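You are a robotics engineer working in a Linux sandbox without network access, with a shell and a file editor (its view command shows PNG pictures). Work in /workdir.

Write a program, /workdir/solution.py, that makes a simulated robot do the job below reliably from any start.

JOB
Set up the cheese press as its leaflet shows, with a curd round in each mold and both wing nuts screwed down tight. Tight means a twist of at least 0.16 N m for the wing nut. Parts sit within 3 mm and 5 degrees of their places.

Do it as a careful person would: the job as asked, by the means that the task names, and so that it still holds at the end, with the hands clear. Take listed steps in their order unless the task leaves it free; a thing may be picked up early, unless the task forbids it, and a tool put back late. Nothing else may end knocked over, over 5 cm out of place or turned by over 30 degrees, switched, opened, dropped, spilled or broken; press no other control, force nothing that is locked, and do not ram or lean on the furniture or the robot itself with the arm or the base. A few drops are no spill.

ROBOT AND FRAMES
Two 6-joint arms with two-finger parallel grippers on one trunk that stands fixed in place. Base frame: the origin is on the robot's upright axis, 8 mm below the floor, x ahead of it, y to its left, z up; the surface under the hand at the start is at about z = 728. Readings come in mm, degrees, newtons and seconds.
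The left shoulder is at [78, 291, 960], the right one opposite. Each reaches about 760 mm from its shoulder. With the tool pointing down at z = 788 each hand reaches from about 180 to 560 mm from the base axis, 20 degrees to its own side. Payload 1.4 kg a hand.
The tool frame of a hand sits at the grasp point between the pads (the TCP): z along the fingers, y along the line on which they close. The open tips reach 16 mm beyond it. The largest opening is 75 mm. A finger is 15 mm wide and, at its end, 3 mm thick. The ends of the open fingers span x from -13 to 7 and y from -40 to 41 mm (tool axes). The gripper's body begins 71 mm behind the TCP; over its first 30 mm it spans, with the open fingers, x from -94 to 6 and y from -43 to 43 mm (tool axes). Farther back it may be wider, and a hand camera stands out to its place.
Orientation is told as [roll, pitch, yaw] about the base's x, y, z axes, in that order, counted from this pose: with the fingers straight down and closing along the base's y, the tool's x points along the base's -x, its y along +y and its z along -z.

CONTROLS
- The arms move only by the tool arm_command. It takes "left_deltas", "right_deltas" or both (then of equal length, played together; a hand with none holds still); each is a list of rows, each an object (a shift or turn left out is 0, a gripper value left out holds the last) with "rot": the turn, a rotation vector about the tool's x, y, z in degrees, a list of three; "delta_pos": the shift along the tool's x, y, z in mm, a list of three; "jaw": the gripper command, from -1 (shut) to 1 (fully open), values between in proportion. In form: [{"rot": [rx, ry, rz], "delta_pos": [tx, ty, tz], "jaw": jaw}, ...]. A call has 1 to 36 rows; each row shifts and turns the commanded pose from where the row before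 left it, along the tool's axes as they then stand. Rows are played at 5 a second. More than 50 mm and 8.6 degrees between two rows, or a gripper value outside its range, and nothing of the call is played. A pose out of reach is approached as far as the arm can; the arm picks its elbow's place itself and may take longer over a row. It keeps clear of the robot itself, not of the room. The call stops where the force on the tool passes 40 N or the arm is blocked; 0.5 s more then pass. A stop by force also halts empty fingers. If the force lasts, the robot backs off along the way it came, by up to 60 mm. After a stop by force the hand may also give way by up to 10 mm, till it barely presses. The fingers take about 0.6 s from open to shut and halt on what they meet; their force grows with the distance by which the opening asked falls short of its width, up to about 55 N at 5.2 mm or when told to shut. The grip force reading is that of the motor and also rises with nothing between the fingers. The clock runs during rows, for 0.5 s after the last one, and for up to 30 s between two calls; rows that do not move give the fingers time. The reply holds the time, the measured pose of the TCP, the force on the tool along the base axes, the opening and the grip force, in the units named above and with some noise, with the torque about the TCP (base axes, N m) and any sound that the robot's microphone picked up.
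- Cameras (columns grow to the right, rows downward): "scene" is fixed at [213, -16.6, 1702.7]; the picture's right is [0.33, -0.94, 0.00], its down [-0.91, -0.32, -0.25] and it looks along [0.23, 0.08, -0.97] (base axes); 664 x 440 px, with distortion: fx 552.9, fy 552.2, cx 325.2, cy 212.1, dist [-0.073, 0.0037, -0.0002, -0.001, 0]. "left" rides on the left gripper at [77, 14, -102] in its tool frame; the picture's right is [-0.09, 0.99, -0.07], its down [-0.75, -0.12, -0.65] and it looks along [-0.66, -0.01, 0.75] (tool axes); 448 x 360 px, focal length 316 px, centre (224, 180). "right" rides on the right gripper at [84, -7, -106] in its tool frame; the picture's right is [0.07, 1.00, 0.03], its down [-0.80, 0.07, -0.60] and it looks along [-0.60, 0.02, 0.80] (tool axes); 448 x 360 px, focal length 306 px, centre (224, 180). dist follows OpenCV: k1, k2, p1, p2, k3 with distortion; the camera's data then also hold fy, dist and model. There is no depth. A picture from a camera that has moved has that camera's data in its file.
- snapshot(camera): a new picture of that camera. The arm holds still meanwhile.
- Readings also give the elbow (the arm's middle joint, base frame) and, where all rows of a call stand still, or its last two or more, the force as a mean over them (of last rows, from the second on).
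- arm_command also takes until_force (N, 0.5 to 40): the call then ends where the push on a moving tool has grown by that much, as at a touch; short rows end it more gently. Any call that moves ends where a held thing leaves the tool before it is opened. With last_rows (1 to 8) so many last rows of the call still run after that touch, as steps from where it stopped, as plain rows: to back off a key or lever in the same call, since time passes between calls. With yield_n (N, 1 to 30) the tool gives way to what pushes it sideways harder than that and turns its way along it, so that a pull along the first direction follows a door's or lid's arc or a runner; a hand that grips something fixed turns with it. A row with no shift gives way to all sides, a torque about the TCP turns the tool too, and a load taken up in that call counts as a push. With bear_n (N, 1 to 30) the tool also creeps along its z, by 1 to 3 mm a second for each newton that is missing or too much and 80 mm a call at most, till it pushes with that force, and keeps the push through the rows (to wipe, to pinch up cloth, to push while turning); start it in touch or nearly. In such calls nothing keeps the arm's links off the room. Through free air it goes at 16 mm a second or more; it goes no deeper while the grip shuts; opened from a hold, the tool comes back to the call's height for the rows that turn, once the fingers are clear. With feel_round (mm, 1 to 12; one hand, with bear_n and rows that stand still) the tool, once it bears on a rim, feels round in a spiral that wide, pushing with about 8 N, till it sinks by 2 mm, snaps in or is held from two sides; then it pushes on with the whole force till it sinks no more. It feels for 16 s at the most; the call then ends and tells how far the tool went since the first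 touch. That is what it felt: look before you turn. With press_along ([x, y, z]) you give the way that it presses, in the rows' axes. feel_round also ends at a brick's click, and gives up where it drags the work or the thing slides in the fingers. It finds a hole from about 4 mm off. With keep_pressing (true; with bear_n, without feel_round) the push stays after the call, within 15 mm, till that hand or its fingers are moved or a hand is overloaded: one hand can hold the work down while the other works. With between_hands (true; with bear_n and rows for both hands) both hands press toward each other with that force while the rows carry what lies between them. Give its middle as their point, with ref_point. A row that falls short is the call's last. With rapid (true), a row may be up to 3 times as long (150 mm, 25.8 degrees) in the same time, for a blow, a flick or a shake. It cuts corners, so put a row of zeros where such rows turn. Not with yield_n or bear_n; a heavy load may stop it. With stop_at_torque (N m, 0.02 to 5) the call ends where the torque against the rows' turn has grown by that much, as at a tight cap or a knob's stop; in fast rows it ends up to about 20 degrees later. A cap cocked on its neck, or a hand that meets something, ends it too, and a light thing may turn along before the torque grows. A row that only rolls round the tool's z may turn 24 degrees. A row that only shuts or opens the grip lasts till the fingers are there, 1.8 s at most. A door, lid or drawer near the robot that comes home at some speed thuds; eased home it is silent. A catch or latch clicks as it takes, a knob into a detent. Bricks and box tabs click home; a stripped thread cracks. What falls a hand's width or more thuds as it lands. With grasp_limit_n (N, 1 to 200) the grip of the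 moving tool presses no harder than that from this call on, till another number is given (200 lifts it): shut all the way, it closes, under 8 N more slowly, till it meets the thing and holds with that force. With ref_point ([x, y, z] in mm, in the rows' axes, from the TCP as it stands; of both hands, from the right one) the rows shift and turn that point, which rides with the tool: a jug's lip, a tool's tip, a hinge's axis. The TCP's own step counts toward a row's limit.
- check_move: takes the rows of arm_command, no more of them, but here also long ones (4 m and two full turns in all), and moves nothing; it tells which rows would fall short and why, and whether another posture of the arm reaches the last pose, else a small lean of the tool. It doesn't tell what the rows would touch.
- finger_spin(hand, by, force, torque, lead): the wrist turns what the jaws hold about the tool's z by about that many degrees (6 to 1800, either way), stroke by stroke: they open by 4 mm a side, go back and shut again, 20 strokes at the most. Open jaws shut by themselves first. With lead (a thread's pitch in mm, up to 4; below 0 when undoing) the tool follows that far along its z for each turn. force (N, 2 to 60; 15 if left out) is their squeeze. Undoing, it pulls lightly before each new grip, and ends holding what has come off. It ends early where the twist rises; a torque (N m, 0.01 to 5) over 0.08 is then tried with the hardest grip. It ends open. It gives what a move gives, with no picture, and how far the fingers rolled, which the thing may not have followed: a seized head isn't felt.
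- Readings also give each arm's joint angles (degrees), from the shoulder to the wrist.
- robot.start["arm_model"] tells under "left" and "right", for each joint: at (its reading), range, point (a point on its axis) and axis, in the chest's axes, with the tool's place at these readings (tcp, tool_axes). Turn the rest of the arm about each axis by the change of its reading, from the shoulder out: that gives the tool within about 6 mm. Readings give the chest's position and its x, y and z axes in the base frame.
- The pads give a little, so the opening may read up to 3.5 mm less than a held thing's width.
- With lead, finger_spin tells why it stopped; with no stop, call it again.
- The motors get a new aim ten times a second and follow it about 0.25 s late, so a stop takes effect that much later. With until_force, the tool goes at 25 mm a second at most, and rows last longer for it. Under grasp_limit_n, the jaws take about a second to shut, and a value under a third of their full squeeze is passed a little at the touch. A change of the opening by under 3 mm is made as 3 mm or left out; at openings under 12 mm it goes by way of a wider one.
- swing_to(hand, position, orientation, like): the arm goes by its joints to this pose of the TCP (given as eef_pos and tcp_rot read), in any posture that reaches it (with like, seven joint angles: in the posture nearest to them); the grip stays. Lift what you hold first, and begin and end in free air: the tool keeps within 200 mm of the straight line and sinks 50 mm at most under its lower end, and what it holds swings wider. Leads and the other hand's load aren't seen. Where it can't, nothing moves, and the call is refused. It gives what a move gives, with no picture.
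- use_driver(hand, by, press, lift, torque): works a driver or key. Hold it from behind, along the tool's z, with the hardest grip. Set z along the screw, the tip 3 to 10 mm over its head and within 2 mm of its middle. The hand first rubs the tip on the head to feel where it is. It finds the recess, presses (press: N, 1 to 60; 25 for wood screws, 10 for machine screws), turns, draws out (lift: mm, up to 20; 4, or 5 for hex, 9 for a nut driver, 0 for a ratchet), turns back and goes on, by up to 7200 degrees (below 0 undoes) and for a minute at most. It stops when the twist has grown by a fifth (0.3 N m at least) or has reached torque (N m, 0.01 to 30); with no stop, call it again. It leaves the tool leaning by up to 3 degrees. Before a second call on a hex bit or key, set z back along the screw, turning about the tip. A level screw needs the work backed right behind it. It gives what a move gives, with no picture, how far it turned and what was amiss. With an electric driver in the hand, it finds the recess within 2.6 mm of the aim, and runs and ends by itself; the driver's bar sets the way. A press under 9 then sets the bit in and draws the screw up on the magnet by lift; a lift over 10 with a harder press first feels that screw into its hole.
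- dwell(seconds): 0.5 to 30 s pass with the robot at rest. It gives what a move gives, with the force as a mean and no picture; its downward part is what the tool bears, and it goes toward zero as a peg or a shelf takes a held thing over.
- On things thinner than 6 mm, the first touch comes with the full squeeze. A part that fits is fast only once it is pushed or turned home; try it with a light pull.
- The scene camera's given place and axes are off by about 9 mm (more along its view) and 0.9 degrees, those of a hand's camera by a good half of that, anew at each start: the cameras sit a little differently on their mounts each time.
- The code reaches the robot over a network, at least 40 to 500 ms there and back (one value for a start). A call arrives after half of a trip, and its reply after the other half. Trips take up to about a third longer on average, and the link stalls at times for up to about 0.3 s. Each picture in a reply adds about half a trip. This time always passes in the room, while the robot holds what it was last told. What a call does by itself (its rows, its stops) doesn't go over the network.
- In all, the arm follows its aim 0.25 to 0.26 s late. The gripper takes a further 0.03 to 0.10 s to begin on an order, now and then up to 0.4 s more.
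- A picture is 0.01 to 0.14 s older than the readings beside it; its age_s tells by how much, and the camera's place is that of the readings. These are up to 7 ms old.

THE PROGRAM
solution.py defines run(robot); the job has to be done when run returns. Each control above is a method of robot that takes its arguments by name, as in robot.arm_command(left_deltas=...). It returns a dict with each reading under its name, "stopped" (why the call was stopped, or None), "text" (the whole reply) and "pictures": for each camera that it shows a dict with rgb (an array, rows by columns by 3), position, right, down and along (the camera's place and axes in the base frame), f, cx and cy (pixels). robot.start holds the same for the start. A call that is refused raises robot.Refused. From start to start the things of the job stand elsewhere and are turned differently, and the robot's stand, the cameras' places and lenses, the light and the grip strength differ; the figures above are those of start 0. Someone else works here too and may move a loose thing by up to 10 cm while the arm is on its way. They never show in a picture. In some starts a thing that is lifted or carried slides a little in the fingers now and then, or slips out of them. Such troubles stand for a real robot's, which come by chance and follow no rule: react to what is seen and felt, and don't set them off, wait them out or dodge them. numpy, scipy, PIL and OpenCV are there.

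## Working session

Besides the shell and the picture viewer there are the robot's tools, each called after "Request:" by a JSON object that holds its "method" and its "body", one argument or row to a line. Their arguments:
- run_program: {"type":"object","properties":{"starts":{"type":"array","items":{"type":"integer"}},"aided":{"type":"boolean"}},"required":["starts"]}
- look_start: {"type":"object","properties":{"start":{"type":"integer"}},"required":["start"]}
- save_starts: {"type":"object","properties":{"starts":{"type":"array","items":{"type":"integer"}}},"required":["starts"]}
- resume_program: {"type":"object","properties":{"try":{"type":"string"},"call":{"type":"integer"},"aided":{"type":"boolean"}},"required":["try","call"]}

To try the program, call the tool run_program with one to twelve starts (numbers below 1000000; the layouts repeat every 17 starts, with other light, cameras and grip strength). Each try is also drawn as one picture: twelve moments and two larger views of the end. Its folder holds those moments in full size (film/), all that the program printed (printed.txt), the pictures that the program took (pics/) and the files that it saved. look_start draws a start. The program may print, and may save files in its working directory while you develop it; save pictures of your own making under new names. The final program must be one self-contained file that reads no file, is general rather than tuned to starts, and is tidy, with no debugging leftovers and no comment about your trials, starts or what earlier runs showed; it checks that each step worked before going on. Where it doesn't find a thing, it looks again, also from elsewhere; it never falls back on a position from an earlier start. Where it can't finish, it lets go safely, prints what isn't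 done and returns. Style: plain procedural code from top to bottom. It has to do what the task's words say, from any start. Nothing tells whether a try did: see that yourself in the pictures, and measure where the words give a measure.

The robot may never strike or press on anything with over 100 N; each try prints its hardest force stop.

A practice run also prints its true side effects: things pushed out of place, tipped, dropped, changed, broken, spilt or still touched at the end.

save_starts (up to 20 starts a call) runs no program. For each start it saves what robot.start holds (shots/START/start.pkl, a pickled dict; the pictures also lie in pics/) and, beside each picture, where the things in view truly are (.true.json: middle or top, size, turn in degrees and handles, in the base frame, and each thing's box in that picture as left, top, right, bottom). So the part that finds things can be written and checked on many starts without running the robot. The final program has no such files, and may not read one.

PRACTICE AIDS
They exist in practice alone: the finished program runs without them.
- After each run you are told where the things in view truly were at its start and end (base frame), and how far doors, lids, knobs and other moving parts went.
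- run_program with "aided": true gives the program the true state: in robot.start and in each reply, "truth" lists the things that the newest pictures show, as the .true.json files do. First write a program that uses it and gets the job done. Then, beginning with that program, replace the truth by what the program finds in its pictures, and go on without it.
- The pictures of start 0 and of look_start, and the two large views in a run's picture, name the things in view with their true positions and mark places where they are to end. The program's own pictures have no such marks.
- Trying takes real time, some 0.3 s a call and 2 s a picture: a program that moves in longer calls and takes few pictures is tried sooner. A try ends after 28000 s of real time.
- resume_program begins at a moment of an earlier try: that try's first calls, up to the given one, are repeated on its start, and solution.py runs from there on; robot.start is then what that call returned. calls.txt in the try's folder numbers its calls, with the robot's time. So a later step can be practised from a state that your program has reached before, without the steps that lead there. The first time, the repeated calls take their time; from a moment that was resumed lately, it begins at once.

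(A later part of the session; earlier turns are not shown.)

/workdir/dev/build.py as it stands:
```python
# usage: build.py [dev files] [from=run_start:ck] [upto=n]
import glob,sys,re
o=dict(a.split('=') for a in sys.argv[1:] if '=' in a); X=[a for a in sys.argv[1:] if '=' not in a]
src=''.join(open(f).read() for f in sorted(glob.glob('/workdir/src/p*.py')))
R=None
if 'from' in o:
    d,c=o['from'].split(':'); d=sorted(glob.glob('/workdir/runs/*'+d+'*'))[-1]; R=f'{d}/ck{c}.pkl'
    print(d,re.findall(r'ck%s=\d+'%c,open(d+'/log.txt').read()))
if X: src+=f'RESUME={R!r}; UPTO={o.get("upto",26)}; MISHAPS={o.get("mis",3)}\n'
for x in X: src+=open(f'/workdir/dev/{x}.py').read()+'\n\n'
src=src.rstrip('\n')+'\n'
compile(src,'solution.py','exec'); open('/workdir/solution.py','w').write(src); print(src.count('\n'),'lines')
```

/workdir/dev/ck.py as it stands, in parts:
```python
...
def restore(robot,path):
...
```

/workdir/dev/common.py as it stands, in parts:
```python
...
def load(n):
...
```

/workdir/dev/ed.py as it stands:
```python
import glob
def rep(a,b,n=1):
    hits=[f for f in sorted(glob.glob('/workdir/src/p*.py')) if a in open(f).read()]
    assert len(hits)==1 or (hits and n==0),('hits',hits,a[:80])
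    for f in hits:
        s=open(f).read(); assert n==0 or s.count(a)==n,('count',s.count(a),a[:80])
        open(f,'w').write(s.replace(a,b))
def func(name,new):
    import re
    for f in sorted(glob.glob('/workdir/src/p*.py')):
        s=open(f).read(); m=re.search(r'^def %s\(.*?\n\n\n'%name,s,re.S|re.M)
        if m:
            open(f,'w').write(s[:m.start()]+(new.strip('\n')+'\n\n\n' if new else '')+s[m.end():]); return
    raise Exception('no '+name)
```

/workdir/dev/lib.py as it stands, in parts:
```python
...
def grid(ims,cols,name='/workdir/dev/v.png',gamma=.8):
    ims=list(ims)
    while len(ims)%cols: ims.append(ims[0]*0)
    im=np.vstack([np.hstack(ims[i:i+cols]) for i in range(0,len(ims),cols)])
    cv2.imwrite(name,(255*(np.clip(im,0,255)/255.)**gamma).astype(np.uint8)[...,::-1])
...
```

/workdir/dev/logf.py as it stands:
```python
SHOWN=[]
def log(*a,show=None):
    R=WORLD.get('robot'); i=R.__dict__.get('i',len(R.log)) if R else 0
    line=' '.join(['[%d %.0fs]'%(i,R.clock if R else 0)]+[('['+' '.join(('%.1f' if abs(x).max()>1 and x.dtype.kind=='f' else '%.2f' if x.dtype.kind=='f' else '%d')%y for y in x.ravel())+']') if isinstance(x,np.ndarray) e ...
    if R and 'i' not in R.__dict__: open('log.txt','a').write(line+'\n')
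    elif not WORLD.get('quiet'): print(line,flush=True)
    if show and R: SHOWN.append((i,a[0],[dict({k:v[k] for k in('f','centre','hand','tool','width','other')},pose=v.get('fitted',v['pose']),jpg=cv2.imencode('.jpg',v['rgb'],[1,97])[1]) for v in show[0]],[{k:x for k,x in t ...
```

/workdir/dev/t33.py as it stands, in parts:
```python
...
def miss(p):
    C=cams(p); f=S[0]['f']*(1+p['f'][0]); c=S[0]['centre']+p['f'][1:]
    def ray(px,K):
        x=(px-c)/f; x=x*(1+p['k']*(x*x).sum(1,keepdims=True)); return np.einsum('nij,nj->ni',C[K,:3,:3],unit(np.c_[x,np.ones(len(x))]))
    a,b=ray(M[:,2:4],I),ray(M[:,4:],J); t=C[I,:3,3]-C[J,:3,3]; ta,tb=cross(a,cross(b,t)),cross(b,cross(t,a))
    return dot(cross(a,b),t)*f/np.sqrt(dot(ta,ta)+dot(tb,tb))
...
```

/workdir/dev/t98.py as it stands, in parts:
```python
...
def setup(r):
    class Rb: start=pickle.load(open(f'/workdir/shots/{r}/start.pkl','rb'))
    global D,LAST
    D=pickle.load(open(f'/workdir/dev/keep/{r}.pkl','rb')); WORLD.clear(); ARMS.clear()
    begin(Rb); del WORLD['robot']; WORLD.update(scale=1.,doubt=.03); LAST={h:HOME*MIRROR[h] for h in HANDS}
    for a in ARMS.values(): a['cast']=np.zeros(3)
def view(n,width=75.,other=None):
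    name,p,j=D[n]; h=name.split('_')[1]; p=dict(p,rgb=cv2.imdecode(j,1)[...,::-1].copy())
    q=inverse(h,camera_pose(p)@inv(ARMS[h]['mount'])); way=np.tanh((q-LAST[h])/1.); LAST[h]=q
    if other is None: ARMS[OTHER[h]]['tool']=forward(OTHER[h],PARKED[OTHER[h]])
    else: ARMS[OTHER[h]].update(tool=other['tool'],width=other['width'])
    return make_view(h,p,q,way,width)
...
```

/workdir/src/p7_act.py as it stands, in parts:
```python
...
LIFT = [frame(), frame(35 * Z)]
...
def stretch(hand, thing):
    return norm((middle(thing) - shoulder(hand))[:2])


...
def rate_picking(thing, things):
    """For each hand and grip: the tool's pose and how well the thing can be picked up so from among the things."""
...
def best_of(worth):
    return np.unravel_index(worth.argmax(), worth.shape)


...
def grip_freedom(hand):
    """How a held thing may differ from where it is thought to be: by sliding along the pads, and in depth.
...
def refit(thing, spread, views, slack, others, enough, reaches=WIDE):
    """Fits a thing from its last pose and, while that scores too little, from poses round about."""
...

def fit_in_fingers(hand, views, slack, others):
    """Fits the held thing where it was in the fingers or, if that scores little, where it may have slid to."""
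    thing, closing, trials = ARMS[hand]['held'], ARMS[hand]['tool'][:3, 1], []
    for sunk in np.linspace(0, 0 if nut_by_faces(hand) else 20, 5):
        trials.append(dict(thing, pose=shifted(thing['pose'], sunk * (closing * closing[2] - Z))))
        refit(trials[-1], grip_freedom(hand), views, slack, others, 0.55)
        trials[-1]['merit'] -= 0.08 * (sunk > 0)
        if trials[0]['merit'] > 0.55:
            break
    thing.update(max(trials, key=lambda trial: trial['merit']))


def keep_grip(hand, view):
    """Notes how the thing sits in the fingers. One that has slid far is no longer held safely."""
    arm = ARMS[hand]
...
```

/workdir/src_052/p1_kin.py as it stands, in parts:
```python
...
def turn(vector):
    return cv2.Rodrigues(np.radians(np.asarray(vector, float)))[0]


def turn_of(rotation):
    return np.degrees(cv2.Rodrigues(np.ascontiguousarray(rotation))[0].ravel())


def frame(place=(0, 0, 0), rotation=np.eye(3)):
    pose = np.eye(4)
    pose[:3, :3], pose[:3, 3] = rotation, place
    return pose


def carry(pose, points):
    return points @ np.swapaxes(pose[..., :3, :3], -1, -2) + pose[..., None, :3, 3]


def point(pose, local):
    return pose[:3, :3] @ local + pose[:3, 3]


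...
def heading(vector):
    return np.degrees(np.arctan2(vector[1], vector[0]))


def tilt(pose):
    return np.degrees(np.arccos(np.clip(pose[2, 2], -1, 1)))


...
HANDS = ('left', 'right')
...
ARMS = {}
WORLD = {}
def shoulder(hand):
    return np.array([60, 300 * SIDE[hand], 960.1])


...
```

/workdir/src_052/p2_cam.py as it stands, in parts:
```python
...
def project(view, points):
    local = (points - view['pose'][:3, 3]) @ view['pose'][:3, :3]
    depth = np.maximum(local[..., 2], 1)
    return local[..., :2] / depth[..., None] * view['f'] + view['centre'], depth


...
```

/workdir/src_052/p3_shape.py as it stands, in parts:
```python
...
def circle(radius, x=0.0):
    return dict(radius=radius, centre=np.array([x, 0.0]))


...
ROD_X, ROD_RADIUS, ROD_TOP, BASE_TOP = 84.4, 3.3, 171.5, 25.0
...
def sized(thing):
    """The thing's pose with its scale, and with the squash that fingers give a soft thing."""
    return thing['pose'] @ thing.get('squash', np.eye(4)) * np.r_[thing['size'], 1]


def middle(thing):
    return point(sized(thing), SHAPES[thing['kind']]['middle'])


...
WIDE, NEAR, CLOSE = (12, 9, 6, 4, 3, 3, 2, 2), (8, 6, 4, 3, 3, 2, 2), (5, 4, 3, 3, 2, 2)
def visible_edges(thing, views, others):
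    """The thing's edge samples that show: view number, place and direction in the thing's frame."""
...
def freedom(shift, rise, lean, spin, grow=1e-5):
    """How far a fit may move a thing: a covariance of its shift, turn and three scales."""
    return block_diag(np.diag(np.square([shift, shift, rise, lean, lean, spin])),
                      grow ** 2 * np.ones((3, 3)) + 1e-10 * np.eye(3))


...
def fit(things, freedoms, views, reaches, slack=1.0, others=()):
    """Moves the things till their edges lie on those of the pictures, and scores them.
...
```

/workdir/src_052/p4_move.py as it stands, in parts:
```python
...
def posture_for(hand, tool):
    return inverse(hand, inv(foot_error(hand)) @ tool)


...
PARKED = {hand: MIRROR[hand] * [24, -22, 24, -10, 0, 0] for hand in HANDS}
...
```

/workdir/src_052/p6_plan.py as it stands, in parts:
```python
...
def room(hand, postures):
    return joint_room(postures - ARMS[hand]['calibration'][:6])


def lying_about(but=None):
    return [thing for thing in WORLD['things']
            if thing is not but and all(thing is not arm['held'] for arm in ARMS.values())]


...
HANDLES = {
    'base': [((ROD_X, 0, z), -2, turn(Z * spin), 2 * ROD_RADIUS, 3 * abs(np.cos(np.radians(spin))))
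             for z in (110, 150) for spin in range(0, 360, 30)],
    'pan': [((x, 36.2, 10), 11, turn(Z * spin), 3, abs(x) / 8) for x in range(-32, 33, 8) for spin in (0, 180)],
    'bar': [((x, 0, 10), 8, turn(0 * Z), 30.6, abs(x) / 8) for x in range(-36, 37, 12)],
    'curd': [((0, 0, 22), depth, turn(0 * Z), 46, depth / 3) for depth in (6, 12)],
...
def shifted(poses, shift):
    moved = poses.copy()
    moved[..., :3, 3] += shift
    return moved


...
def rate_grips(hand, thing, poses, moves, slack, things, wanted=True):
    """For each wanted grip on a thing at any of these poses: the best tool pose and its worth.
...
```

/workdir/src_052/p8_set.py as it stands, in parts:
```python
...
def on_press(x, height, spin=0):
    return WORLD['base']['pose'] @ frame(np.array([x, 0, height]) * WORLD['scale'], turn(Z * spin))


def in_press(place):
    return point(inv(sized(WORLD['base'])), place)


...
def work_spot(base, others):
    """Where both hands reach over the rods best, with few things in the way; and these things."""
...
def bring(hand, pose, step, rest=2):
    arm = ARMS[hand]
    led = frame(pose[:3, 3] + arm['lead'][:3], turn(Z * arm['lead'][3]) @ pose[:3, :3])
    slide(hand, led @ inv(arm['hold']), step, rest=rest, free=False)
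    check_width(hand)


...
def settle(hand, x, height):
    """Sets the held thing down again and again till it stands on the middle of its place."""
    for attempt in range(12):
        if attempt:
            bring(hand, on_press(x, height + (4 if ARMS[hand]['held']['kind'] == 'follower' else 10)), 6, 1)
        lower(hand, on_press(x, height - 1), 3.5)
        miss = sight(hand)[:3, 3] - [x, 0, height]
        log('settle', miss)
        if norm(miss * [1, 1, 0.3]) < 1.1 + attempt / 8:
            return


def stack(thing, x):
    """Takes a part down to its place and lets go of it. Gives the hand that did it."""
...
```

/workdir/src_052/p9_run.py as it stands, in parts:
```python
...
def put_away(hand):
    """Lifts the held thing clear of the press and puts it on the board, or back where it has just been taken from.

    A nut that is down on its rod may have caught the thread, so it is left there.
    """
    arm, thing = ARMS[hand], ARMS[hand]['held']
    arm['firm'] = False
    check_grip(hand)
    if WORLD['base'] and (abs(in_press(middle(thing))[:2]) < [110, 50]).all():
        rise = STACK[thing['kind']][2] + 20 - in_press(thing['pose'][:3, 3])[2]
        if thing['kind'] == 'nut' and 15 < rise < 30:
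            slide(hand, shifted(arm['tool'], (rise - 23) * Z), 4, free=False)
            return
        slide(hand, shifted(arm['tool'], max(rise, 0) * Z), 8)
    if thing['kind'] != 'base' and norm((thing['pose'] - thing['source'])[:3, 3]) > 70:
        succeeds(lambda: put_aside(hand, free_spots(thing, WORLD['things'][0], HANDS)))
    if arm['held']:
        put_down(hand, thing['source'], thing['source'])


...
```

```bash
cd /workdir/dev; sed -n '/^def symmetries/,$p' ../src/p6_plan.py; cat dry.py; grep -n FARTHEST ../src/*.py; cat x6.py ck.py
```

```text
def symmetries(thing):
    """The turns in its own frame that leave a thing looking the same."""
    kind, centre = thing['kind'], SHAPES[thing['kind']]['middle'] * Z * thing['size']
    spins = range(0, 360, 15 if is_round(kind) else 180)
    flips = (0, 180) if kind in ('bar', 'curd', 'mold', 'spring', 'washer') else (0,)
    return np.array([frame(centre, turn(Z * spin) @ turn(X * flip)) @ frame(-centre)
                     for flip in flips for spin in spins])


def way_out(tools):
    """The direction in which open fingers leave a thing: between upward and backward."""
    closing = tools[..., :3, 1]
    return unit(Z - closing * closing[..., 2:] - tools[..., :3, 2])


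def shifted(poses, shift):
    moved = poses.copy()
    moved[..., :3, 3] += shift
    return moved


def rate_tools(hand, stages, opening, things):
    """How good each of many tool poses is; stages holds them and the poses that the hand passes with them."""
    postures = posture_for(hand, np.array(stages))
    spare = room(hand, postures).min(0)
    gaps = np.where(spare > 0, 7.0, -4)
    for stage in postures:
        left = np.flatnonzero(gaps > -4)
        for batch in (left[first:first + 2000] for first in range(0, len(left), 2000)):
            gaps[batch] = np.minimum(gaps[batch], clearance(hand, stage[batch], opening, things, False))
    worth = -12 * np.exp(-gaps / 2.5) - 12 / (np.clip(spare, 0, 12) + 2) - abs(postures[..., 5].mean(0)) / 120
    return np.where(gaps > -4, worth, -np.inf)


def rate_grips(hand, thing, poses, moves, slack, things, wanted=True):
    """For each wanted grip on a thing at any of these poses: the best tool pose and its worth.

    The fingers stand open by slack; the hand makes the given moves, or goes along its way out if none.
    """
    holds, widths, _ = grips(thing)
    copies = (np.array(poses)[:, None] @ symmetries(thing)).reshape(-1, 4, 4)
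    tools = copies @ holds[:, None]
    worth = np.full(tools.shape[:2], -np.inf)
    for width in np.unique(widths):
        chosen = ((widths == width) & wanted)[:, None] & (tools[..., 2, 2] < -0.1)
        some = tools[chosen]
        stages = [move @ some for move in moves] or [shifted(some, back * way_out(some)) for back in (0, 15, 45)]
        worth[chosen] = rate_tools(hand, stages, min(width + slack, OPENING), things)
    if not moves:
        worth -= 8 * screened(middle(thing) - 10 * X, (tools @ mount(hand))[..., :3, 3] + 15 * Z)
        for tried in ARMS[hand]['tried']:
            worth -= 5 * (norm((tools - tried) * [50, 50, 50, 1], axis=(-2, -1)) < 35)
    return tools[np.arange(len(tools)), worth.argmax(1)], worth.max(1)


# dry run of the planning with a perfect arm: dry.py dN | run:ck
from lib import *
import warnings,traceback; warnings.simplefilter('ignore')
import lib
G=lib.__dict__; G['LOAD_FRICTION']=np.zeros(6); ROWS=[0]; EXPECT={}
class Rb:
    class Refused(Exception): pass
def _send(hand,commands,**o):
    a=ARMS[hand]; ROWS[0]+=len(commands)+4; assert np.isfinite(commands).all(),'nan'
    for r in rows_through(hand,commands): assert norm(r['delta_pos'])<50 and norm(r['rot'])<8.6,r
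    a['command']=a['angles']=commands[-1]; a['friction']=np.zeros(6); a['sag']=np.zeros(6); a['load']=0
    a['width']=a['opening'] or EXPECT.get(hand,40*WORLD['scale'])
    a['posture']=true_angles(hand,a['angles'],a['way']); a['tool']=tool_at(hand,a['posture'])
    if a['held']: a['held']['pose']=a['tool']@a['hold']
    n=[t for t in WORLD['things'] if 'twists' in t and not t.get('tight')]
    a['torque']=Z*(.1+(max(0,NUT_SEAT-n[0]['height'])*3.5 if n else 0))
def _look(hand):
    a=ARMS[hand]; p=a['tool']@mount(hand); return dict(pose=p,fitted=p,hand=hand)
def _fit(things,fr,views,*a,**k):
    for t in things:
        t.update(score=.9,scores=np.ones(len(views)),shown=np.ones(len(views),int))
        if t['kind']=='nut' and WORLD['base'] and abs(in_press(t['pose'][:3,3])[2]-ROD_TOP-5)<1 and 'height' not in t: t['pose']=shifted(t['pose'],-7.5*Z)
    for v in views: v['fitted']=v['pose']
_close=close_on
def _close_on(h,t,w): EXPECT[h]=w; r=_close(h,t,w); ARMS[h]['load']=0; return r
_sd=screw_down
def _screw(n,x): EXPECT.clear(); _sd(n,x)
def _log(*a,show=None):
    if a[0]=='take' and (VERB or a[1]=='nut' or a[-1] or float(a[6])<-14): print('  ',*a[1:],flush=True)
    if a[0] in('spots','meeting') or VERB and a[0] in('goal','direct'): print('  ',*a)
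_tv=travel
def _travel(h,*g,rest=2): WORLD['lastgoal']=g[0]; _tv(h,*g,rest=rest)
G.update(find_again=lambda h,t:t.update(studied=True),travel=_travel,send=_send,look=_look,fit=_fit,close_on=_close_on,screw_down=_screw,log=_log,coloured_right=lambda *a:1)
VERB='v' in sys.argv
for n in [a for a in sys.argv[1:] if a!='v']:
    WORLD.clear(); WORLD['level']=np.eye(4)
    if ':' in n: ck(*n.split(':'))
    else: restore(None,f'/workdir/dev/cache/p{n}.pkl')
    WORLD['robot']=Rb; print(n); t0=time.time(); ROWS[0]=0
    for h in HANDS: ARMS[h]['opening']=75; _send(h,ARMS[h]['angles'][None]) if 0 else ARMS[h].update(command=ARMS[h]['angles'])
    try:
        for _ in range(20):
            if undone(): next_step()
            if _==0: cv2.imwrite(f'/tmp/top{n}.png',topview(n)[...,::-1])
        clear_hands()
    except RuntimeError as e: print('   FAIL',undone()[0],e,[f.name for f in traceback.extract_tb(e.__traceback__)][2:])
    if undone(): pickle.dump((ARMS,{k:x for k,x in WORLD.items() if k!='robot'}),open(f'cache/pf{n}.pkl','wb'))
    print('   cpu %.0f s, motion %.0f s, undone %d'%(time.time()-t0,ROWS[0]/5,len(undone())),flush=True)
../src/p5_find.py:7:FARTHEST = 735
../src/p5_find.py:238:    likely &= np.any([norm(PLAN - shoulder(hand)[:2], axis=-1) < FARTHEST for hand in HANDS], 0)
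_first_look,_next_step=first_look,next_step
def first_look(aside):
    if RESUME: return restore(WORLD['robot'],RESUME)
    _first_look(aside); WORLD['step']=0
    log('stock %.3f'%WORLD['scale'],' '.join(t['kind'][:3]+str(int(100*t['worth'])) for t in WORLD['things']))
def next_step():
    checkpoint(WORLD['step']); WORLD['step']+=1
    log('STEP',WORLD['step'],undone()[0] if WORLD['base'] else 'base')
    _next_step()
def succeeds(action,*a):
    try: action(*a); return True
    except Exception as m:
        print(f'Mishap at step {WORLD.get("step")}: {m}.'); log('MISHAP',m)
        if not isinstance(m,(RuntimeError,WORLD['robot'].Refused)): _tb.print_exc(file=__import__('sys').stdout)
        return False
import pickle as _pk
def _allviews():
    return {id(v):v for t in WORLD['things'] for v in t.get('views',[])}.values()
def checkpoint(name):
    R=WORLD['robot']
    if 'i' in R.__dict__: return
    keep=[(v,{k:v.pop(k) for k in ('looks','colour','edges','bins') if k in v}) for v in _allviews()]
    WORLD['calls']=WORLD.get('calls0',0)+len(R.log)
    _pk.dump((ARMS,{k:x for k,x in WORLD.items() if k not in('robot','survey')}),open(f'ck{name}.pkl','wb'))
    if not __import__('os').path.exists('survey.pkl'): _pk.dump([{k:v[k] for k in ('hand','f','centre','angles','way','slack','spots','looks','pose','jacobian')} for v in WORLD['survey']] if not keep or all('looks' in v for v in WORLD['survey']) else [dict({k:v[k] for k in ('hand','f','centre','angles','way','slack','spots','pose','jacobian')},looks=v['looks'] if 'looks' in v else [d for u,d in keep if u is v][0]['looks']) for v in WORLD['survey']],open('survey.pkl','wb'))
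    for v,d in keep: v.update(d)
    log(f'ck{name}={WORLD["calls"]}')
def restore(robot,path):
    A,W=_pk.load(open(path,'rb')); ARMS.update(A); WORLD.update(W,robot=robot,calls0=W.get('calls',142 if 'next' in W and W['next']==1 else 52))
    for v in _allviews(): 'angles' in v and prepare_view(v)
    for a in ARMS.values(): a.setdefault('ahead',[]); a.setdefault('load',0)
    for a in ARMS.values(): a.setdefault('tried',[]); a.setdefault('adrift',False)
    sp=__import__('os').path.dirname(path)+'/survey.pkl'
    if __import__('os').path.exists(sp): WORLD['survey']=_pk.load(open(sp,'rb'))
    WORLD.setdefault('to_clutter',ndimage.distance_transform_edt(WORLD['clutter']<25)*CELL)
    WORLD.setdefault('base',None); WORLD.setdefault('unsure',None); WORLD.setdefault('chance',np.random.default_rng(0))
def startup(robot):
    begin(robot); V=survey(); calibrate(V)
    for v in V: prepare_view(v)
    find_board(V); take_stock(V); note(robot.last if 'left_eef_pos' in robot.last else robot.start)
    log('stock %.3f'%WORLD['scale'],' '.join(t['kind'][:3]+str(int(100*t['worth'])) for t in WORLD['things']))
def tr(kind,near=None):
    names={'nut':'wing nut','base':'press base','washer':'thick washer','bar':'pressure bar'}
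    T=[t for t in WORLD['robot'].truth if t['name']==names[kind]]
    if near is not None: T=sorted(T,key=lambda t:norm(t['centre']-near))[:1]
    return [(*map(int,t['centre']),int(t['yaw']),t['tilt'],{k:x for k,x in t.items() if k not in('name','centre','yaw','tilt','size','foot_top_z')}) for t in T]
```

Request:
{"method": "save_starts", "body": {
  "starts": [235]
}}

```text
shots/235: start.pkl, pics/000_scene.true.json, pics/000_right.true.json, pics/000_left.true.json
```

```bash
cd /workdir/dev; cat > t105.py <<'E'
from lib import *
import warnings; warnings.simplefilter('ignore')
SP=[90,270,80,100,260,280,60,120,240,300]
HANDLES['base']=[((ROD_X,0,z),-2,turn(Z*s),2*ROD_RADIUS,0) for z in (70,110,150) for s in SP]
for n in sys.argv[1:]:
    WORLD.clear(); WORLD['level']=np.eye(4)
    restore(None,f'/workdir/dev/cache/{"p" if int(n)<200 else "u"}{n}.pkl')
    for h in HANDS:
        if int(n)>200: ARMS[h].update(posture=PARKED[h],angles=PARKED[h])
    b=WORLD['things'][0]; spot,inway=work_spot(b,lying_about(b))
    WORLD['things']=[t for t in WORLD['things'] if not any(t is o for o in inway)]
    tools,pick=rate_picking(b,lying_about())
    put=np.array([rate_grips(h,b,[spot],LIFT,8,lying_about(b),np.isfinite(p))[1] for h,p in zip(HANDS,pick)])
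    w=(pick+put).reshape(2,3,len(SP),17); pk=pick.reshape(w.shape); out=[]
    for name,sl in (('0',slice(0,2)),('10',slice(2,6)),('30',slice(6,10))):
        ww=w[:,:,sl]; i=best_of(ww); out.append('%s: %.1f %s z%d p%d (pick %.1f)'%(name,ww.max(),HANDS[i[0]][0],(70,110,150)[i[1]],i[3]*10-80,pk[:,:,sl].max()))
    print(n,middle(b)[:2].round(),'%.0f'%(heading(b['pose'][:3,0])%180),'->',spot[:2,3].round(),'%.0f'%heading(spot[:3,0]),' | '.join(out),flush=True)
E
(python t105.py 102 103 104 105 106 107 108 109 110 > /tmp/a.txt &  python t105.py 111 112 113 114 115 116 117 118 232 235 > /tmp/b.txt; wait); cat /tmp/a.txt /tmp/b.txt
```

```text
102 [456.  -7.] 82 -> [318.  -3.] 90 0: -4.2 r z150 p-10 (pick -2.3) | 10: -4.0 r z150 p-10 (pick -2.2) | 30: -3.7 r z150 p-10 (pick -2.0)
103 [629.  53.] 92 -> [399.  -3.] 90 0: -5.0 l z150 p-40 (pick -3.1) | 10: -4.8 l z150 p-40 (pick -3.1) | 30: -4.7 l z150 p-40 (pick -3.1)
104 [619.  36.] 80 -> [372.  -3.] 90 0: -4.8 l z150 p-40 (pick -3.0) | 10: -4.7 l z150 p-40 (pick -2.9) | 30: -4.7 l z110 p-40 (pick -3.1)
105 [506.  44.] 112 -> [345.  15.] 90 0: -4.2 l z150 p-10 (pick -2.3) | 10: -4.0 l z150 p-10 (pick -2.2) | 30: -3.7 l z150 p-10 (pick -2.0)
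106 [561. 111.] 84 -> [336.  15.] 80 0: -4.2 l z150 p-20 (pick -2.4) | 10: -4.1 l z150 p-20 (pick -2.4) | 30: -4.3 l z150 p-20 (pick -2.6)
107 [637.  30.] 9 -> [399.  -3.] 90 0: -5.6 l z110 p-40 (pick -3.6) | 10: -5.3 l z110 p-40 (pick -3.2) | 30: -5.9 l z110 p-40 (pick -3.1)
108 [577. -91.] 5 -> [345. -21.] 100 0: -5.5 r z150 p-30 (pick -3.2) | 10: -5.2 r z150 p-20 (pick -3.1) | 30: -4.9 r z150 p-20 (pick -2.7)
109 [605.  -7.] 100 -> [363.  -3.] 90 0: -5.0 r z150 p-40 (pick -3.1) | 10: -4.8 r z150 p-40 (pick -3.0) | 30: -4.8 r z150 p-40 (pick -3.2)
110 [525. -14.] 74 -> [372.  -3.] 90 0: -4.5 r z150 p-20 (pick -2.7) | 10: -4.4 r z150 p-20 (pick -2.6) | 30: -4.0 r z150 p-20 (pick -2.4)
111 [ 633. -161.] 9 -> [363. -12.] 90 0: -5.5 r z70 p20 (pick -3.7) | 10: -5.0 r z70 p20 (pick -3.1) | 30: -5.2 r z150 p-40 (pick -3.2)
112 [648. -48.] 56 -> [399.  -3.] 90 0: -5.5 r z150 p-50 (pick -3.7) | 10: -5.1 r z150 p-40 (pick -3.3) | 30: -4.7 r z150 p-40 (pick -3.1)
113 [639. -25.] 26 -> [390. -21.] 100 0: -7.6 l z150 p-50 (pick -5.5) | 10: -7.6 l z110 p-50 (pick -5.4) | 30: -5.6 r z110 p-50 (pick -3.8)
114 [563. -39.] 93 -> [363.  -3.] 90 0: -4.6 r z150 p-30 (pick -2.7) | 10: -4.5 r z150 p-30 (pick -2.7) | 30: -4.3 r z150 p-30 (pick -2.7)
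115 [556. -26.] 5 -> [354. -12.] 90 0: -5.2 r z150 p-30 (pick -3.2) | 10: -5.2 r z150 p-20 (pick -3.1) | 30: -6.1 r z110 p-50 (pick -2.6)
116 [650.  48.] 159 -> [399.  24.] 80 0: -9.2 r z110 p-50 (pick -7.2) | 10: -9.3 r z110 p-50 (pick -7.0) | 30: -5.5 l z110 p-50 (pick -3.6)
117 [500.  -7.] 77 -> [318.  24.] 80 0: -4.2 l z150 p-20 (pick -2.4) | 10: -4.0 l z150 p-20 (pick -2.3) | 30: -4.0 l z150 p-20 (pick -2.3)
118 [533. 101.] 98 -> [327.  -3.] 90 0: -4.3 l z150 p-20 (pick -2.4) | 10: -4.2 l z150 p-20 (pick -2.3) | 30: -4.0 l z150 p-20 (pick -2.3)
232 [636. -25.] 26 -> [390. -21.] 100 0: -7.5 l z150 p-50 (pick -5.4) | 10: -7.5 l z110 p-50 (pick -5.3) | 30: -5.5 r z110 p-50 (pick -3.8)
235 [650.  46.] 158 -> [399.  24.] 80 0: -9.1 r z110 p-50 (pick -7.0) | 10: -9.2 r z110 p-50 (pick -6.9) | 30: -5.5 l z110 p-50 (pick -3.7)
```

```bash
cd /workdir/dev; cat > t106.py <<'E'
from lib import *
import warnings; warnings.simplefilter('ignore')
SP=[90,270,80,100,260,280]; ZS=(70,90,110,130,150)
HANDLES['base']=[((ROD_X,0,z),-2,turn(Z*s),2*ROD_RADIUS,0) for z in ZS for s in SP]
for n in sys.argv[1:]:
    WORLD.clear(); WORLD['level']=np.eye(4)
    restore(None,f'/workdir/dev/cache/{"p" if int(n)<200 else "u"}{n}.pkl')
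    b=WORLD['things'][0]; spot,inway=work_spot(b,lying_about(b))
    WORLD['things']=[t for t in WORLD['things'] if not any(t is o for o in inway)]
    tools,pick=rate_picking(b,lying_about())
    put=np.array([rate_grips(h,b,[spot],LIFT,8,lying_about(b),np.isfinite(p))[1] for h,p in zip(HANDS,pick)])
    w=(pick+put).reshape(2,len(ZS),len(SP),17); pk=pick.reshape(w.shape); T=tools.reshape(*w.shape,4,4)
    print(n,[round(stretch(h,b)) for h in HANDS])
    for hi,h in enumerate(HANDS):
      for name,sl in (('0',[0,1]),('10',[2,3,4,5])):
        L=[(w[hi,z,s,p],z,s,p) for z in range(len(ZS)) for s in sl for p in range(17) if np.isfinite(w[hi,z,s,p])]
        L.sort(reverse=True)
        print('  ',h,name,' | '.join('%.1f z%d s%d p%d room%.0f far%.0f'%(v,ZS[z],SP[s],p*10-80,room(h,posture_for(h,T[hi,z,s,p])),norm((T[hi,z,s,p][:3,3]-shoulder(h))[:2])) for v,z,s,p in L[:6]))
E
python t106.py 111 113 116 112
```

```text
111 [736, 590]
   left 0 -18.2 z90 s90 p-70 room12 far681 | -18.2 z70 s90 p-70 room12 far681 | -18.2 z110 s90 p-70 room12 far681 | -18.3 z130 s90 p-70 room11 far681 | -18.4 z150 s90 p-80 room17 far682 | -18.4 z130 s90 p-80 room17 far682
   left 10 -18.3 z90 s100 p-60 room10 far681 | -18.3 z150 s100 p-70 room17 far682 | -18.3 z130 s100 p-70 room17 far682 | -18.3 z110 s100 p-70 room18 far681 | -18.3 z90 s100 p-70 room18 far681 | -18.3 z70 s100 p-70 room18 far681
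   right 0 -5.5 z70 s90 p20 room10 far503 | -6.9 z90 s90 p20 room9 far504 | -25.6 z70 s90 p10 room11 far503 | -26.7 z90 s90 p10 room9 far504
   right 10 -5.0 z70 s80 p20 room18 far504 | -5.0 z90 s80 p20 room17 far504 | -5.4 z110 s80 p20 room15 far505 | -6.2 z70 s80 p30 room18 far504 | -6.2 z90 s80 p30 room18 far504 | -6.2 z110 s80 p30 room17 far505
113 [664, 641]
   left 0 -7.6 z150 s90 p-50 room14 far619 | -7.6 z130 s90 p-50 room16 far619 | -7.6 z110 s90 p-50 room17 far618 | -7.9 z150 s90 p-60 room23 far620 | -7.9 z130 s90 p-60 room24 far619 | -7.9 z110 s90 p-60 room25 far619
   left 10 -7.6 z110 s80 p-50 room12 far618 | -7.6 z130 s80 p-50 room11 far619 | -7.7 z110 s100 p-50 room20 far619 | -7.8 z150 s80 p-60 room19 far620 | -7.8 z130 s80 p-60 room20 far619 | -7.8 z110 s80 p-60 room21 far619
   right 0 
   right 10 
116 [641, 685]
   left 0 
   left 10 
   right 0 -9.2 z110 s270 p-50 room11 far637 | -9.4 z130 s270 p-50 room10 far637 | -9.5 z150 s270 p-60 room19 far638 | -9.5 z130 s270 p-60 room20 far637 | -9.5 z110 s270 p-60 room21 far637 | -9.5 z90 s270 p-60 room21 far637
   right 10 -9.3 z110 s260 p-50 room16 far637 | -9.4 z150 s280 p-60 room12 far637 | -9.4 z130 s280 p-60 room14 far637 | -9.4 z110 s280 p-60 room15 far637 | -9.4 z90 s280 p-60 room16 far637 | -9.5 z130 s260 p-50 room14 far637
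112 [683, 640]
   left 0 -9.1 z90 s270 p-60 room12 far695 | -9.2 z110 s270 p-60 room11 far695 | -9.2 z150 s90 p-60 room14 far684 | -9.2 z130 s90 p-60 room15 far684 | -9.2 z110 s90 p-60 room16 far684 | -9.2 z90 s90 p-60 room17 far684
   left 10 -9.1 z150 s80 p-60 room14 far684 | -9.1 z130 s80 p-60 room15 far684 | -9.1 z110 s80 p-60 room16 far684 | -9.1 z90 s80 p-60 room16 far684 | -9.1 z110 s280 p-60 room12 far695 | -9.1 z90 s280 p-60 room13 far695
   right 0 -5.5 z150 s90 p-50 room16 far570 | -5.5 z130 s90 p-50 room18 far570 | -5.6 z110 s90 p-50 room19 far570 | -5.8 z130 s90 p-40 room10 far570 | -5.8 z150 s90 p-60 room23 far570 | -5.8 z130 s90 p-60 room24 far570
   right 10 -5.1 z130 s100 p-40 room16 far570 | -5.1 z150 s100 p-40 room14 far570 | -5.4 z150 s100 p-50 room23 far570 | -5.4 z130 s100 p-50 room24 far570 | -5.4 z110 s100 p-50 room25 far570 | -5.5 z110 s100 p-40 room18 far570
```

```bash
cd /workdir/dev; cat > e70.py <<'E'
from ed import *
rep("""2 * ROD_RADIUS, 3 * abs(np.cos(np.radians(spin))))
             for z in (110, 150) for spin""","""2 * ROD_RADIUS, 20 * abs(np.cos(np.radians(spin))) + (z < 100))
             for z in (75, 110, 150) for spin""")
rep('''def fit_in_fingers(hand, views, slack, others):''','''def find_swing(hand, views, slack, others):
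    """Tries the held base at many angles by which it may have swung about its rod and sagged; keeps the best."""
    base, tool = ARMS[hand]['held'], ARMS[hand]['tool']
    start, trials = shifted(base['pose'], -tool[:3, 3]), []
    for swing, sag in itertools.product(range(-60, 61, 10), range(-24, 25, 6)):
        base['pose'] = frame(tool[:3, 3], turn(tool[:3, 1] * sag) @ turn(start[:3, 2] * swing)) @ start
        fit([base], [grip_freedom(hand)], views, WIDE, slack, others)
        trials.append(dict(base, merit=(base['scores'] - 0.25) @ base['shown'] - np.hypot(swing, sag) / 10))
    base.update(max(trials, key=lambda trial: trial['merit']))


def fit_in_fingers(hand, views, slack, others):''')
rep('''    for sunk in np.linspace(0, 0 if nut_by''','''    if thing['kind'] == 'base':
        find_swing(hand, views, slack, others)
    for sunk in np.linspace(0, 0 if nut_by''')
E
cp -r ../src ../src_052b 2>/dev/null; python e70.py; cat > t107.py <<'E'
from t98 import *
r=sys.argv[1]
setup(r); A,W=pickle.load(open(f'cache/u{r}.pkl','rb')); ARMS.update(A); WORLD.update(W)
b=WORLD['things'][0]; ims=[]
seq={'232':[(43,),(44,),(46,45)],'235':[(44,),(45,),(47,46)]}[r]
v0=view(seq[0][0],20); refit(b,freedom(3,2,.5,3),[v0],.3,[],.6); h=v0['hand']; a=ARMS[h]
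a.update(held=b,hold=inv(v0['tool'])@b['pose'],slid=0,firm=False)
for k,ns in enumerate(seq[1:]):
    v=view(ns[0],6); vs=[v]+[view(n,75,v) for n in ns[1:]]; a['tool']=v['tool']; b['pose']=v['tool']@a['hold']; t0=dict(b); T=time.time()
    fit_in_fingers(h,vs,[.1,1.5][:len(vs)],lying_about()); keep_grip(h,v)
    print(ns,'%.1fs'%(time.time()-T),b['pose'][:3,3],turn_of(b['pose'][:3,:3]@t0['pose'][:3,:3].T),'tilt %.0f'%tilt(b['pose']),b['scores'],b['shown'],a['slid'])
    for w in vs:
        im=w['rgb'].copy(); w=dict(w,pose=w['fitted'])
        for tt,c in((t0,(0,255,0)),(b,(255,0,0))):
            n,l,_=visible_edges(tt,[w],[])
            for p in project(w,carry(sized(tt),l))[0]: cv2.circle(im,(int(p[0]),int(p[1])),1,c,-1)
        ims.append(im)
grid(ims,3,f'/workdir/dev/v{r}.png')
E
python t107.py 232; python t107.py 235; python -c "
import cv2,numpy as np
cv2.imwrite('v.png',np.vstack([cv2.imread('v232.png'),cv2.imread('v235.png')]))"
```

```text
(44,) 2.5s [607.55 -12.56 751.62] [  8.2   13.89 -10.26] tilt 16 [0.5] [184] [-3.24 -0.77  0.81]
(46, 45) 4.8s [457.3  -75.29 760.65] [-16.02   5.02 -46.88] tilt 19 [0.51 0.43] [153 197] [-9.65 -0.65 -0.89]
(45,) 2.2s [614.24   1.54 762.48] [ 19.76  -8.   -58.12] tilt 19 [0.57] [62] [0.42 0.45 0.52]
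(47, 46) 4.2s [312.36 118.62 777.74] [ 19.99  15.82 -32.3 ] tilt 7 [0.62 0.2 ] [ 18 145] [ 1.01  1.58 -0.19]
```

View /workdir/dev/v.png

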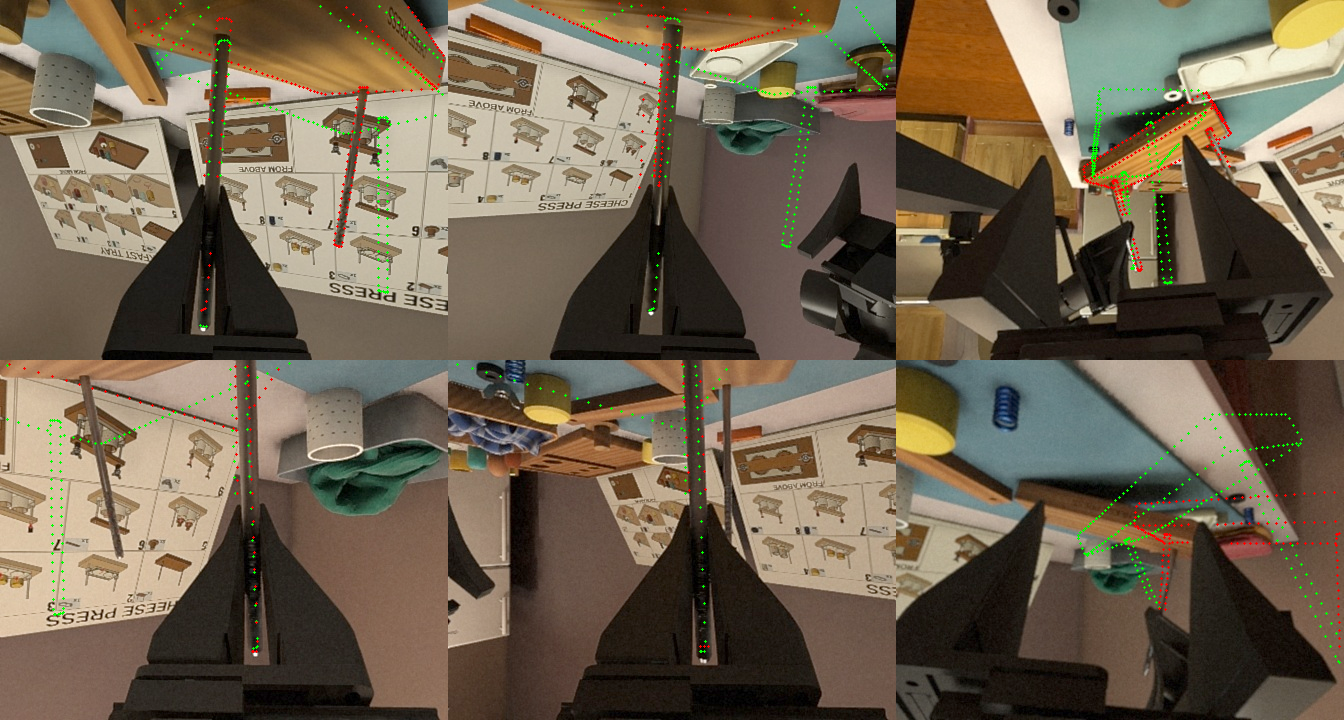

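```bash
cd /workdir/dev; cat > t108.py <<'E'
from t98 import *
for r in ('235','232'):
  setup(r); A,W=pickle.load(open(f'cache/u{r}.pkl','rb')); ARMS.update(A); WORLD.update(W)
  b=WORLD['things'][0]
  seq={'232':[(43,),(44,),(46,45)],'235':[(44,),(45,),(47,46)]}[r]
  v0=view(seq[0][0],20); refit(b,freedom(3,2,.5,3),[v0],.3,[],.6); h=v0['hand']; a=ARMS[h]
  a.update(held=b,hold=inv(v0['tool'])@b['pose'],slid=0,firm=False)
  x=np.copysign(ROD_X,inv(a['hold'])[0,3]); print('rod in tool',point(a['hold'],np.array([x,0,110])*WORLD['scale']))
  a['hold'][1,3]-=point(a['hold'],np.array([x,0,110])*WORLD['scale'])[1]
  for ns in seq[1:]:
    v=view(ns[0],6); vs=[v]+[view(n,75,v) for n in ns[1:]]; tool=a['tool']=v['tool']; b['pose']=v['tool']@a['hold']
    start, trials = shifted(b['pose'], -tool[:3, 3]), []
    for swing, sag in itertools.product(range(-70, 71, 7), range(-30, 31, 5)):
        b['pose'] = frame(tool[:3, 3], turn(tool[:3, 1] * sag) @ turn(start[:3, 2] * swing)) @ start
        fit([b], [grip_freedom(h)], vs, WIDE, [.1,1.5][:len(vs)], lying_about())
        trials.append(((b['scores'] - 0.25) @ b['shown'],swing,sag,b['scores'],b['shown'],round(b['pose'][2,3]-start[2,3]-tool[2,3])))
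    trials.sort(key=lambda e:-e[0]); print(r,ns)
    for t in trials[:6]: print('   %.1f'%t[0],*t[1:])
E
python t108.py
```

```text
rod in tool [ 9.31 -2.71  9.69]
235 (45,)
   28.5 14 20 [0.53] [102] -12
   20.8 -63 -25 [0.55] [70] -7
   20.5 -56 -20 [0.54] [71] -7
   19.4 -63 -20 [0.58] [58] -8
   18.2 14 30 [0.54] [62] -17
   17.6 14 25 [0.49] [74] -15
235 (47, 46)
   14.4 56 20 [0.65 0.23] [ 41 132] -27
   9.9 56 25 [0.76 0.19] [ 34 124] -29
   8.9 63 25 [0.56 0.2 ] [ 49 122] -29
   7.3 63 20 [0.57 0.25] [ 24 129] -27
   6.8 70 25 [0.44 0.21] [ 60 122] -31
   6.5 -70 20 [0.7  0.24] [ 17 139] 16
rod in tool [1.31 0.84 9.35]
232 (44,)
   16.2 -14 20 [0.35] [161] -17
   14.7 -7 15 [0.34] [171] -11
   14.3 7 10 [0.35] [142] -5
   14.2 -7 10 [0.33] [176] -9
   13.5 56 -10 [0.45] [67] -3
   12.5 49 -10 [0.44] [65] -4
232 (46, 45)
   68.8 -63 25 [0.39 0.51] [137 194] -27
   46.2 -56 25 [0.39 0.38] [150 193] -27
   38.0 -63 30 [0.25 0.46] [ 81 176] -33
   29.4 -70 30 [0.32 0.36] [156 176] -29
   13.5 -56 30 [0.3  0.28] [145 193] -32
   -1.5 35 30 [0.53 0.17] [ 49 197] -3
```

```bash
cd /workdir/dev; cat > e71.py <<'E'
from ed import *
func('find_swing','''def find_swing(hand, views, slack, others):
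    """Tries the held base at many angles by which it may have swung about its rod and sagged; keeps the best fit."""
    arm, base = ARMS[hand], ARMS[hand]['held']
    trials = [dict(base)]
    for swing, sag in itertools.product(range(-70, 71, 7), range(-30, 31, 5)):
        slip = frame(rotation=turn(Y * sag) @ turn(arm['hold'][:3, 2] * swing))
        base.update(trials[0], pose=arm['tool'] @ slip @ arm['hold'])
        fit([base], [grip_freedom(hand)], views, WIDE, slack, others)
        trials.append(dict(base))
    base.update(max(trials, key=lambda trial: (trial['scores'] - 0.25) @ trial['shown']))
    fit([base], [grip_freedom(hand)], views, WIDE, slack, others)
''')
rep('''    if thing['kind'] == 'base':
        find_swing(hand, views, slack, others)
    for sunk''','''    for sunk''')
rep('''    thing.update(max(trials, key=lambda trial: trial['merit']))

''','''    thing.update(max(trials, key=lambda trial: trial['merit']))
    if thing['kind'] == 'base' and thing['score'] < 0.5:
        find_swing(hand, views, slack, others)

''')
rep('''    for attempt in range(12):
        if attempt:
            bring(hand, on_press(x, height + (4 if ARMS[hand]['held']['kind'] == 'follower' else 10)), 6, 1)''','''    kind = ARMS[hand]['held']['kind']
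    for attempt in range(12):
        if attempt:
            bring(hand, on_press(x, height + (4 if kind == 'follower' else 10)), 6, 1)''')
rep('''        if norm(miss * [1, 1, 0.3]) < 1.1 + attempt / 8:
            return
''','''        if norm(miss * [1, 1, 0.3]) < 1.1 + attempt / 8:
            return
    if miss[2] > 6 or norm(miss[:2]) > 8:
        raise RuntimeError(f'the {kind} does not come down to its place')
''')
rep('''    if WORLD['base'] and (abs(in_press(middle(thing))[:2]) < [110, 50]).all():
        rise''','''    over_press = WORLD['base'] and (abs(in_press(middle(thing))[:2]) < [110, 50]).all()
    if over_press:
        rise''')
rep('''    if thing['kind'] != 'base' and norm((thing['pose'] - thing['source'])[:3, 3]) > 70:''','''    if over_press or (thing['kind'] != 'base' and norm((thing['pose'] - thing['source'])[:3, 3]) > 70):''')
E
python e71.py; diff -r ../src_052 ../src; cat rec.py | tail -40; grep -n UPTO *.py | head
```

```text
diff -r ../src_052/p6_plan.py ../src/p6_plan.py
180,181c180,181
<     'base': [((ROD_X, 0, z), -2, turn(Z * spin), 2 * ROD_RADIUS, 3 * abs(np.cos(np.radians(spin))))
<              for z in (110, 150) for spin in range(0, 360, 30)],
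---
>     'base': [((ROD_X, 0, z), -2, turn(Z * spin), 2 * ROD_RADIUS, 20 * abs(np.cos(np.radians(spin))) + (z < 100))
>              for z in (75, 110, 150) for spin in range(0, 360, 30)],
diff -r ../src_052/p7_act.py ../src/p7_act.py
199a200,212
> def find_swing(hand, views, slack, others):
>     """Tries the held base at many angles by which it may have swung about its rod and sagged; keeps the best fit."""
>     arm, base = ARMS[hand], ARMS[hand]['held']
>     trials = [dict(base)]
>     for swing, sag in itertools.product(range(-70, 71, 7), range(-30, 31, 5)):
>         slip = frame(rotation=turn(Y * sag) @ turn(arm['hold'][:3, 2] * swing))
>         base.update(trials[0], pose=arm['tool'] @ slip @ arm['hold'])
>         fit([base], [grip_freedom(hand)], views, WIDE, slack, others)
>         trials.append(dict(base))
>     base.update(max(trials, key=lambda trial: (trial['scores'] - 0.25) @ trial['shown']))
>     fit([base], [grip_freedom(hand)], views, WIDE, slack, others)
> 
> 
209a223,224
>     if thing['kind'] == 'base' and thing['score'] < 0.5:
>         find_swing(hand, views, slack, others)
diff -r ../src_052/p8_set.py ../src/p8_set.py
184a185
>     kind = ARMS[hand]['held']['kind']
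187c188
<             bring(hand, on_press(x, height + (4 if ARMS[hand]['held']['kind'] == 'follower' else 10)), 6, 1)
---
>             bring(hand, on_press(x, height + (4 if kind == 'follower' else 10)), 6, 1)
192a194,195
>     if miss[2] > 6 or norm(miss[:2]) > 8:
>         raise RuntimeError(f'the {kind} does not come down to its place')
diff -r ../src_052/p9_run.py ../src/p9_run.py
22c22,23
<     if WORLD['base'] and (abs(in_press(middle(thing))[:2]) < [110, 50]).all():
---
>     over_press = WORLD['base'] and (abs(in_press(middle(thing))[:2]) < [110, 50]).all()
>     if over_press:
28c29
<     if thing['kind'] != 'base' and norm((thing['pose'] - thing['source'])[:3, 3]) > 70:
---
>     if over_press or (thing['kind'] != 'base' and norm((thing['pose'] - thing['source'])[:3, 3]) > 70):
import pickle as _pk, time as _time, traceback as _tb
np.set_printoptions(precision=2,suppress=True,linewidth=200)
class Rec:
    def __init__(s,r):
        s.r=r; s.start=r.start; s.Refused=r.Refused; s.log=[]; s.clock=0; s.truth=r.start.get('truth'); s.wait=0
    def __getattr__(s,name):
        def call(**k):
            t=_time.time()
            try: out=getattr(s.r,name)(**k)
            except s.r.Refused as e:
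                s.log.append((name,k,str(e))); print('REFUSED',name,e); raise
            s.wait+=_time.time()-t
            o=dict(out); o['pictures']={c:{a:b for a,b in p.items() if a!='rgb'} for c,p in out.get('pictures',{}).items()}
            s.log.append((name,k,o)); s.clock=out.get('clock',s.clock); s.last=out; s.truth=out.get('truth') or s.truth
            extra=[l for l in out['text'].split('\n') if not l.startswith(('left_','right_','chest','clock','truth'))]
            extra=' | '.join(extra)
            if name not in('snapshot','check_move') and (out['stopped'] or any(w in extra for w in ('reach','leant','sound','heard','felt','feel','roll'))): print('   [%d %.0fs]'%(len(s.log),s.clock),name,extra[:400])
            return out
        return call
_run=run
def run(robot):
    R=Rec(robot); t=_time.time()
    try: _run(R)
    except Exception: _tb.print_exc(file=__import__('sys').stdout)
    finally:
        _pk.dump((robot.start,R.log),open('rec.pkl','wb')); _pk.dump(SHOWN,open('shown.pkl','wb')); print('real %.0f s, robot %.0f s'%(_time.time()-t,R.wait))
build.py:9:if X: src+=f'RESUME={R!r}; UPTO={o.get("upto",26)}; MISHAPS={o.get("mis",3)}\n'
x5.py:8:    while undone() and mishaps<MISHAPS and WORLD['step']<UPTO:
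x5.py:14:    if WORLD['step']<UPTO: clear_hands()
```

```bash
cd /workdir/dev; python t107.py 232; python t107.py 235; cat > stop.py <<'E'
_ns=next_step
def next_step():
    if WORLD['base']: raise KeyboardInterrupt('base only')
    _ns()
E
python build.py logf ck x6 stop rec
```

```text
(44,) 5.1s [597.58 -11.86 743.94] [  7.95  17.25 -13.14] tilt 19 [0.36] [159] [ 3.02  0.54 -0.44]
(46, 45) 10.4s [454.69 -73.86 761.15] [-14.06   2.55 -44.24] tilt 19 [0.53 0.51] [122 195] [-8.85  1.45 -2.86]
(45,) 5.1s [622.24  22.23 757.53] [-11.45  16.67  14.27] tilt 19 [0.46] [108] [-0.21 -0.31  0.59]
(47, 46) 9.3s [444.82  58.24 743.94] [10.88 -7.59 45.64] tilt 15 [0.4  0.41] [ 64 132] [ 6.94 -0.2   0.6 ]
2566 lines
```

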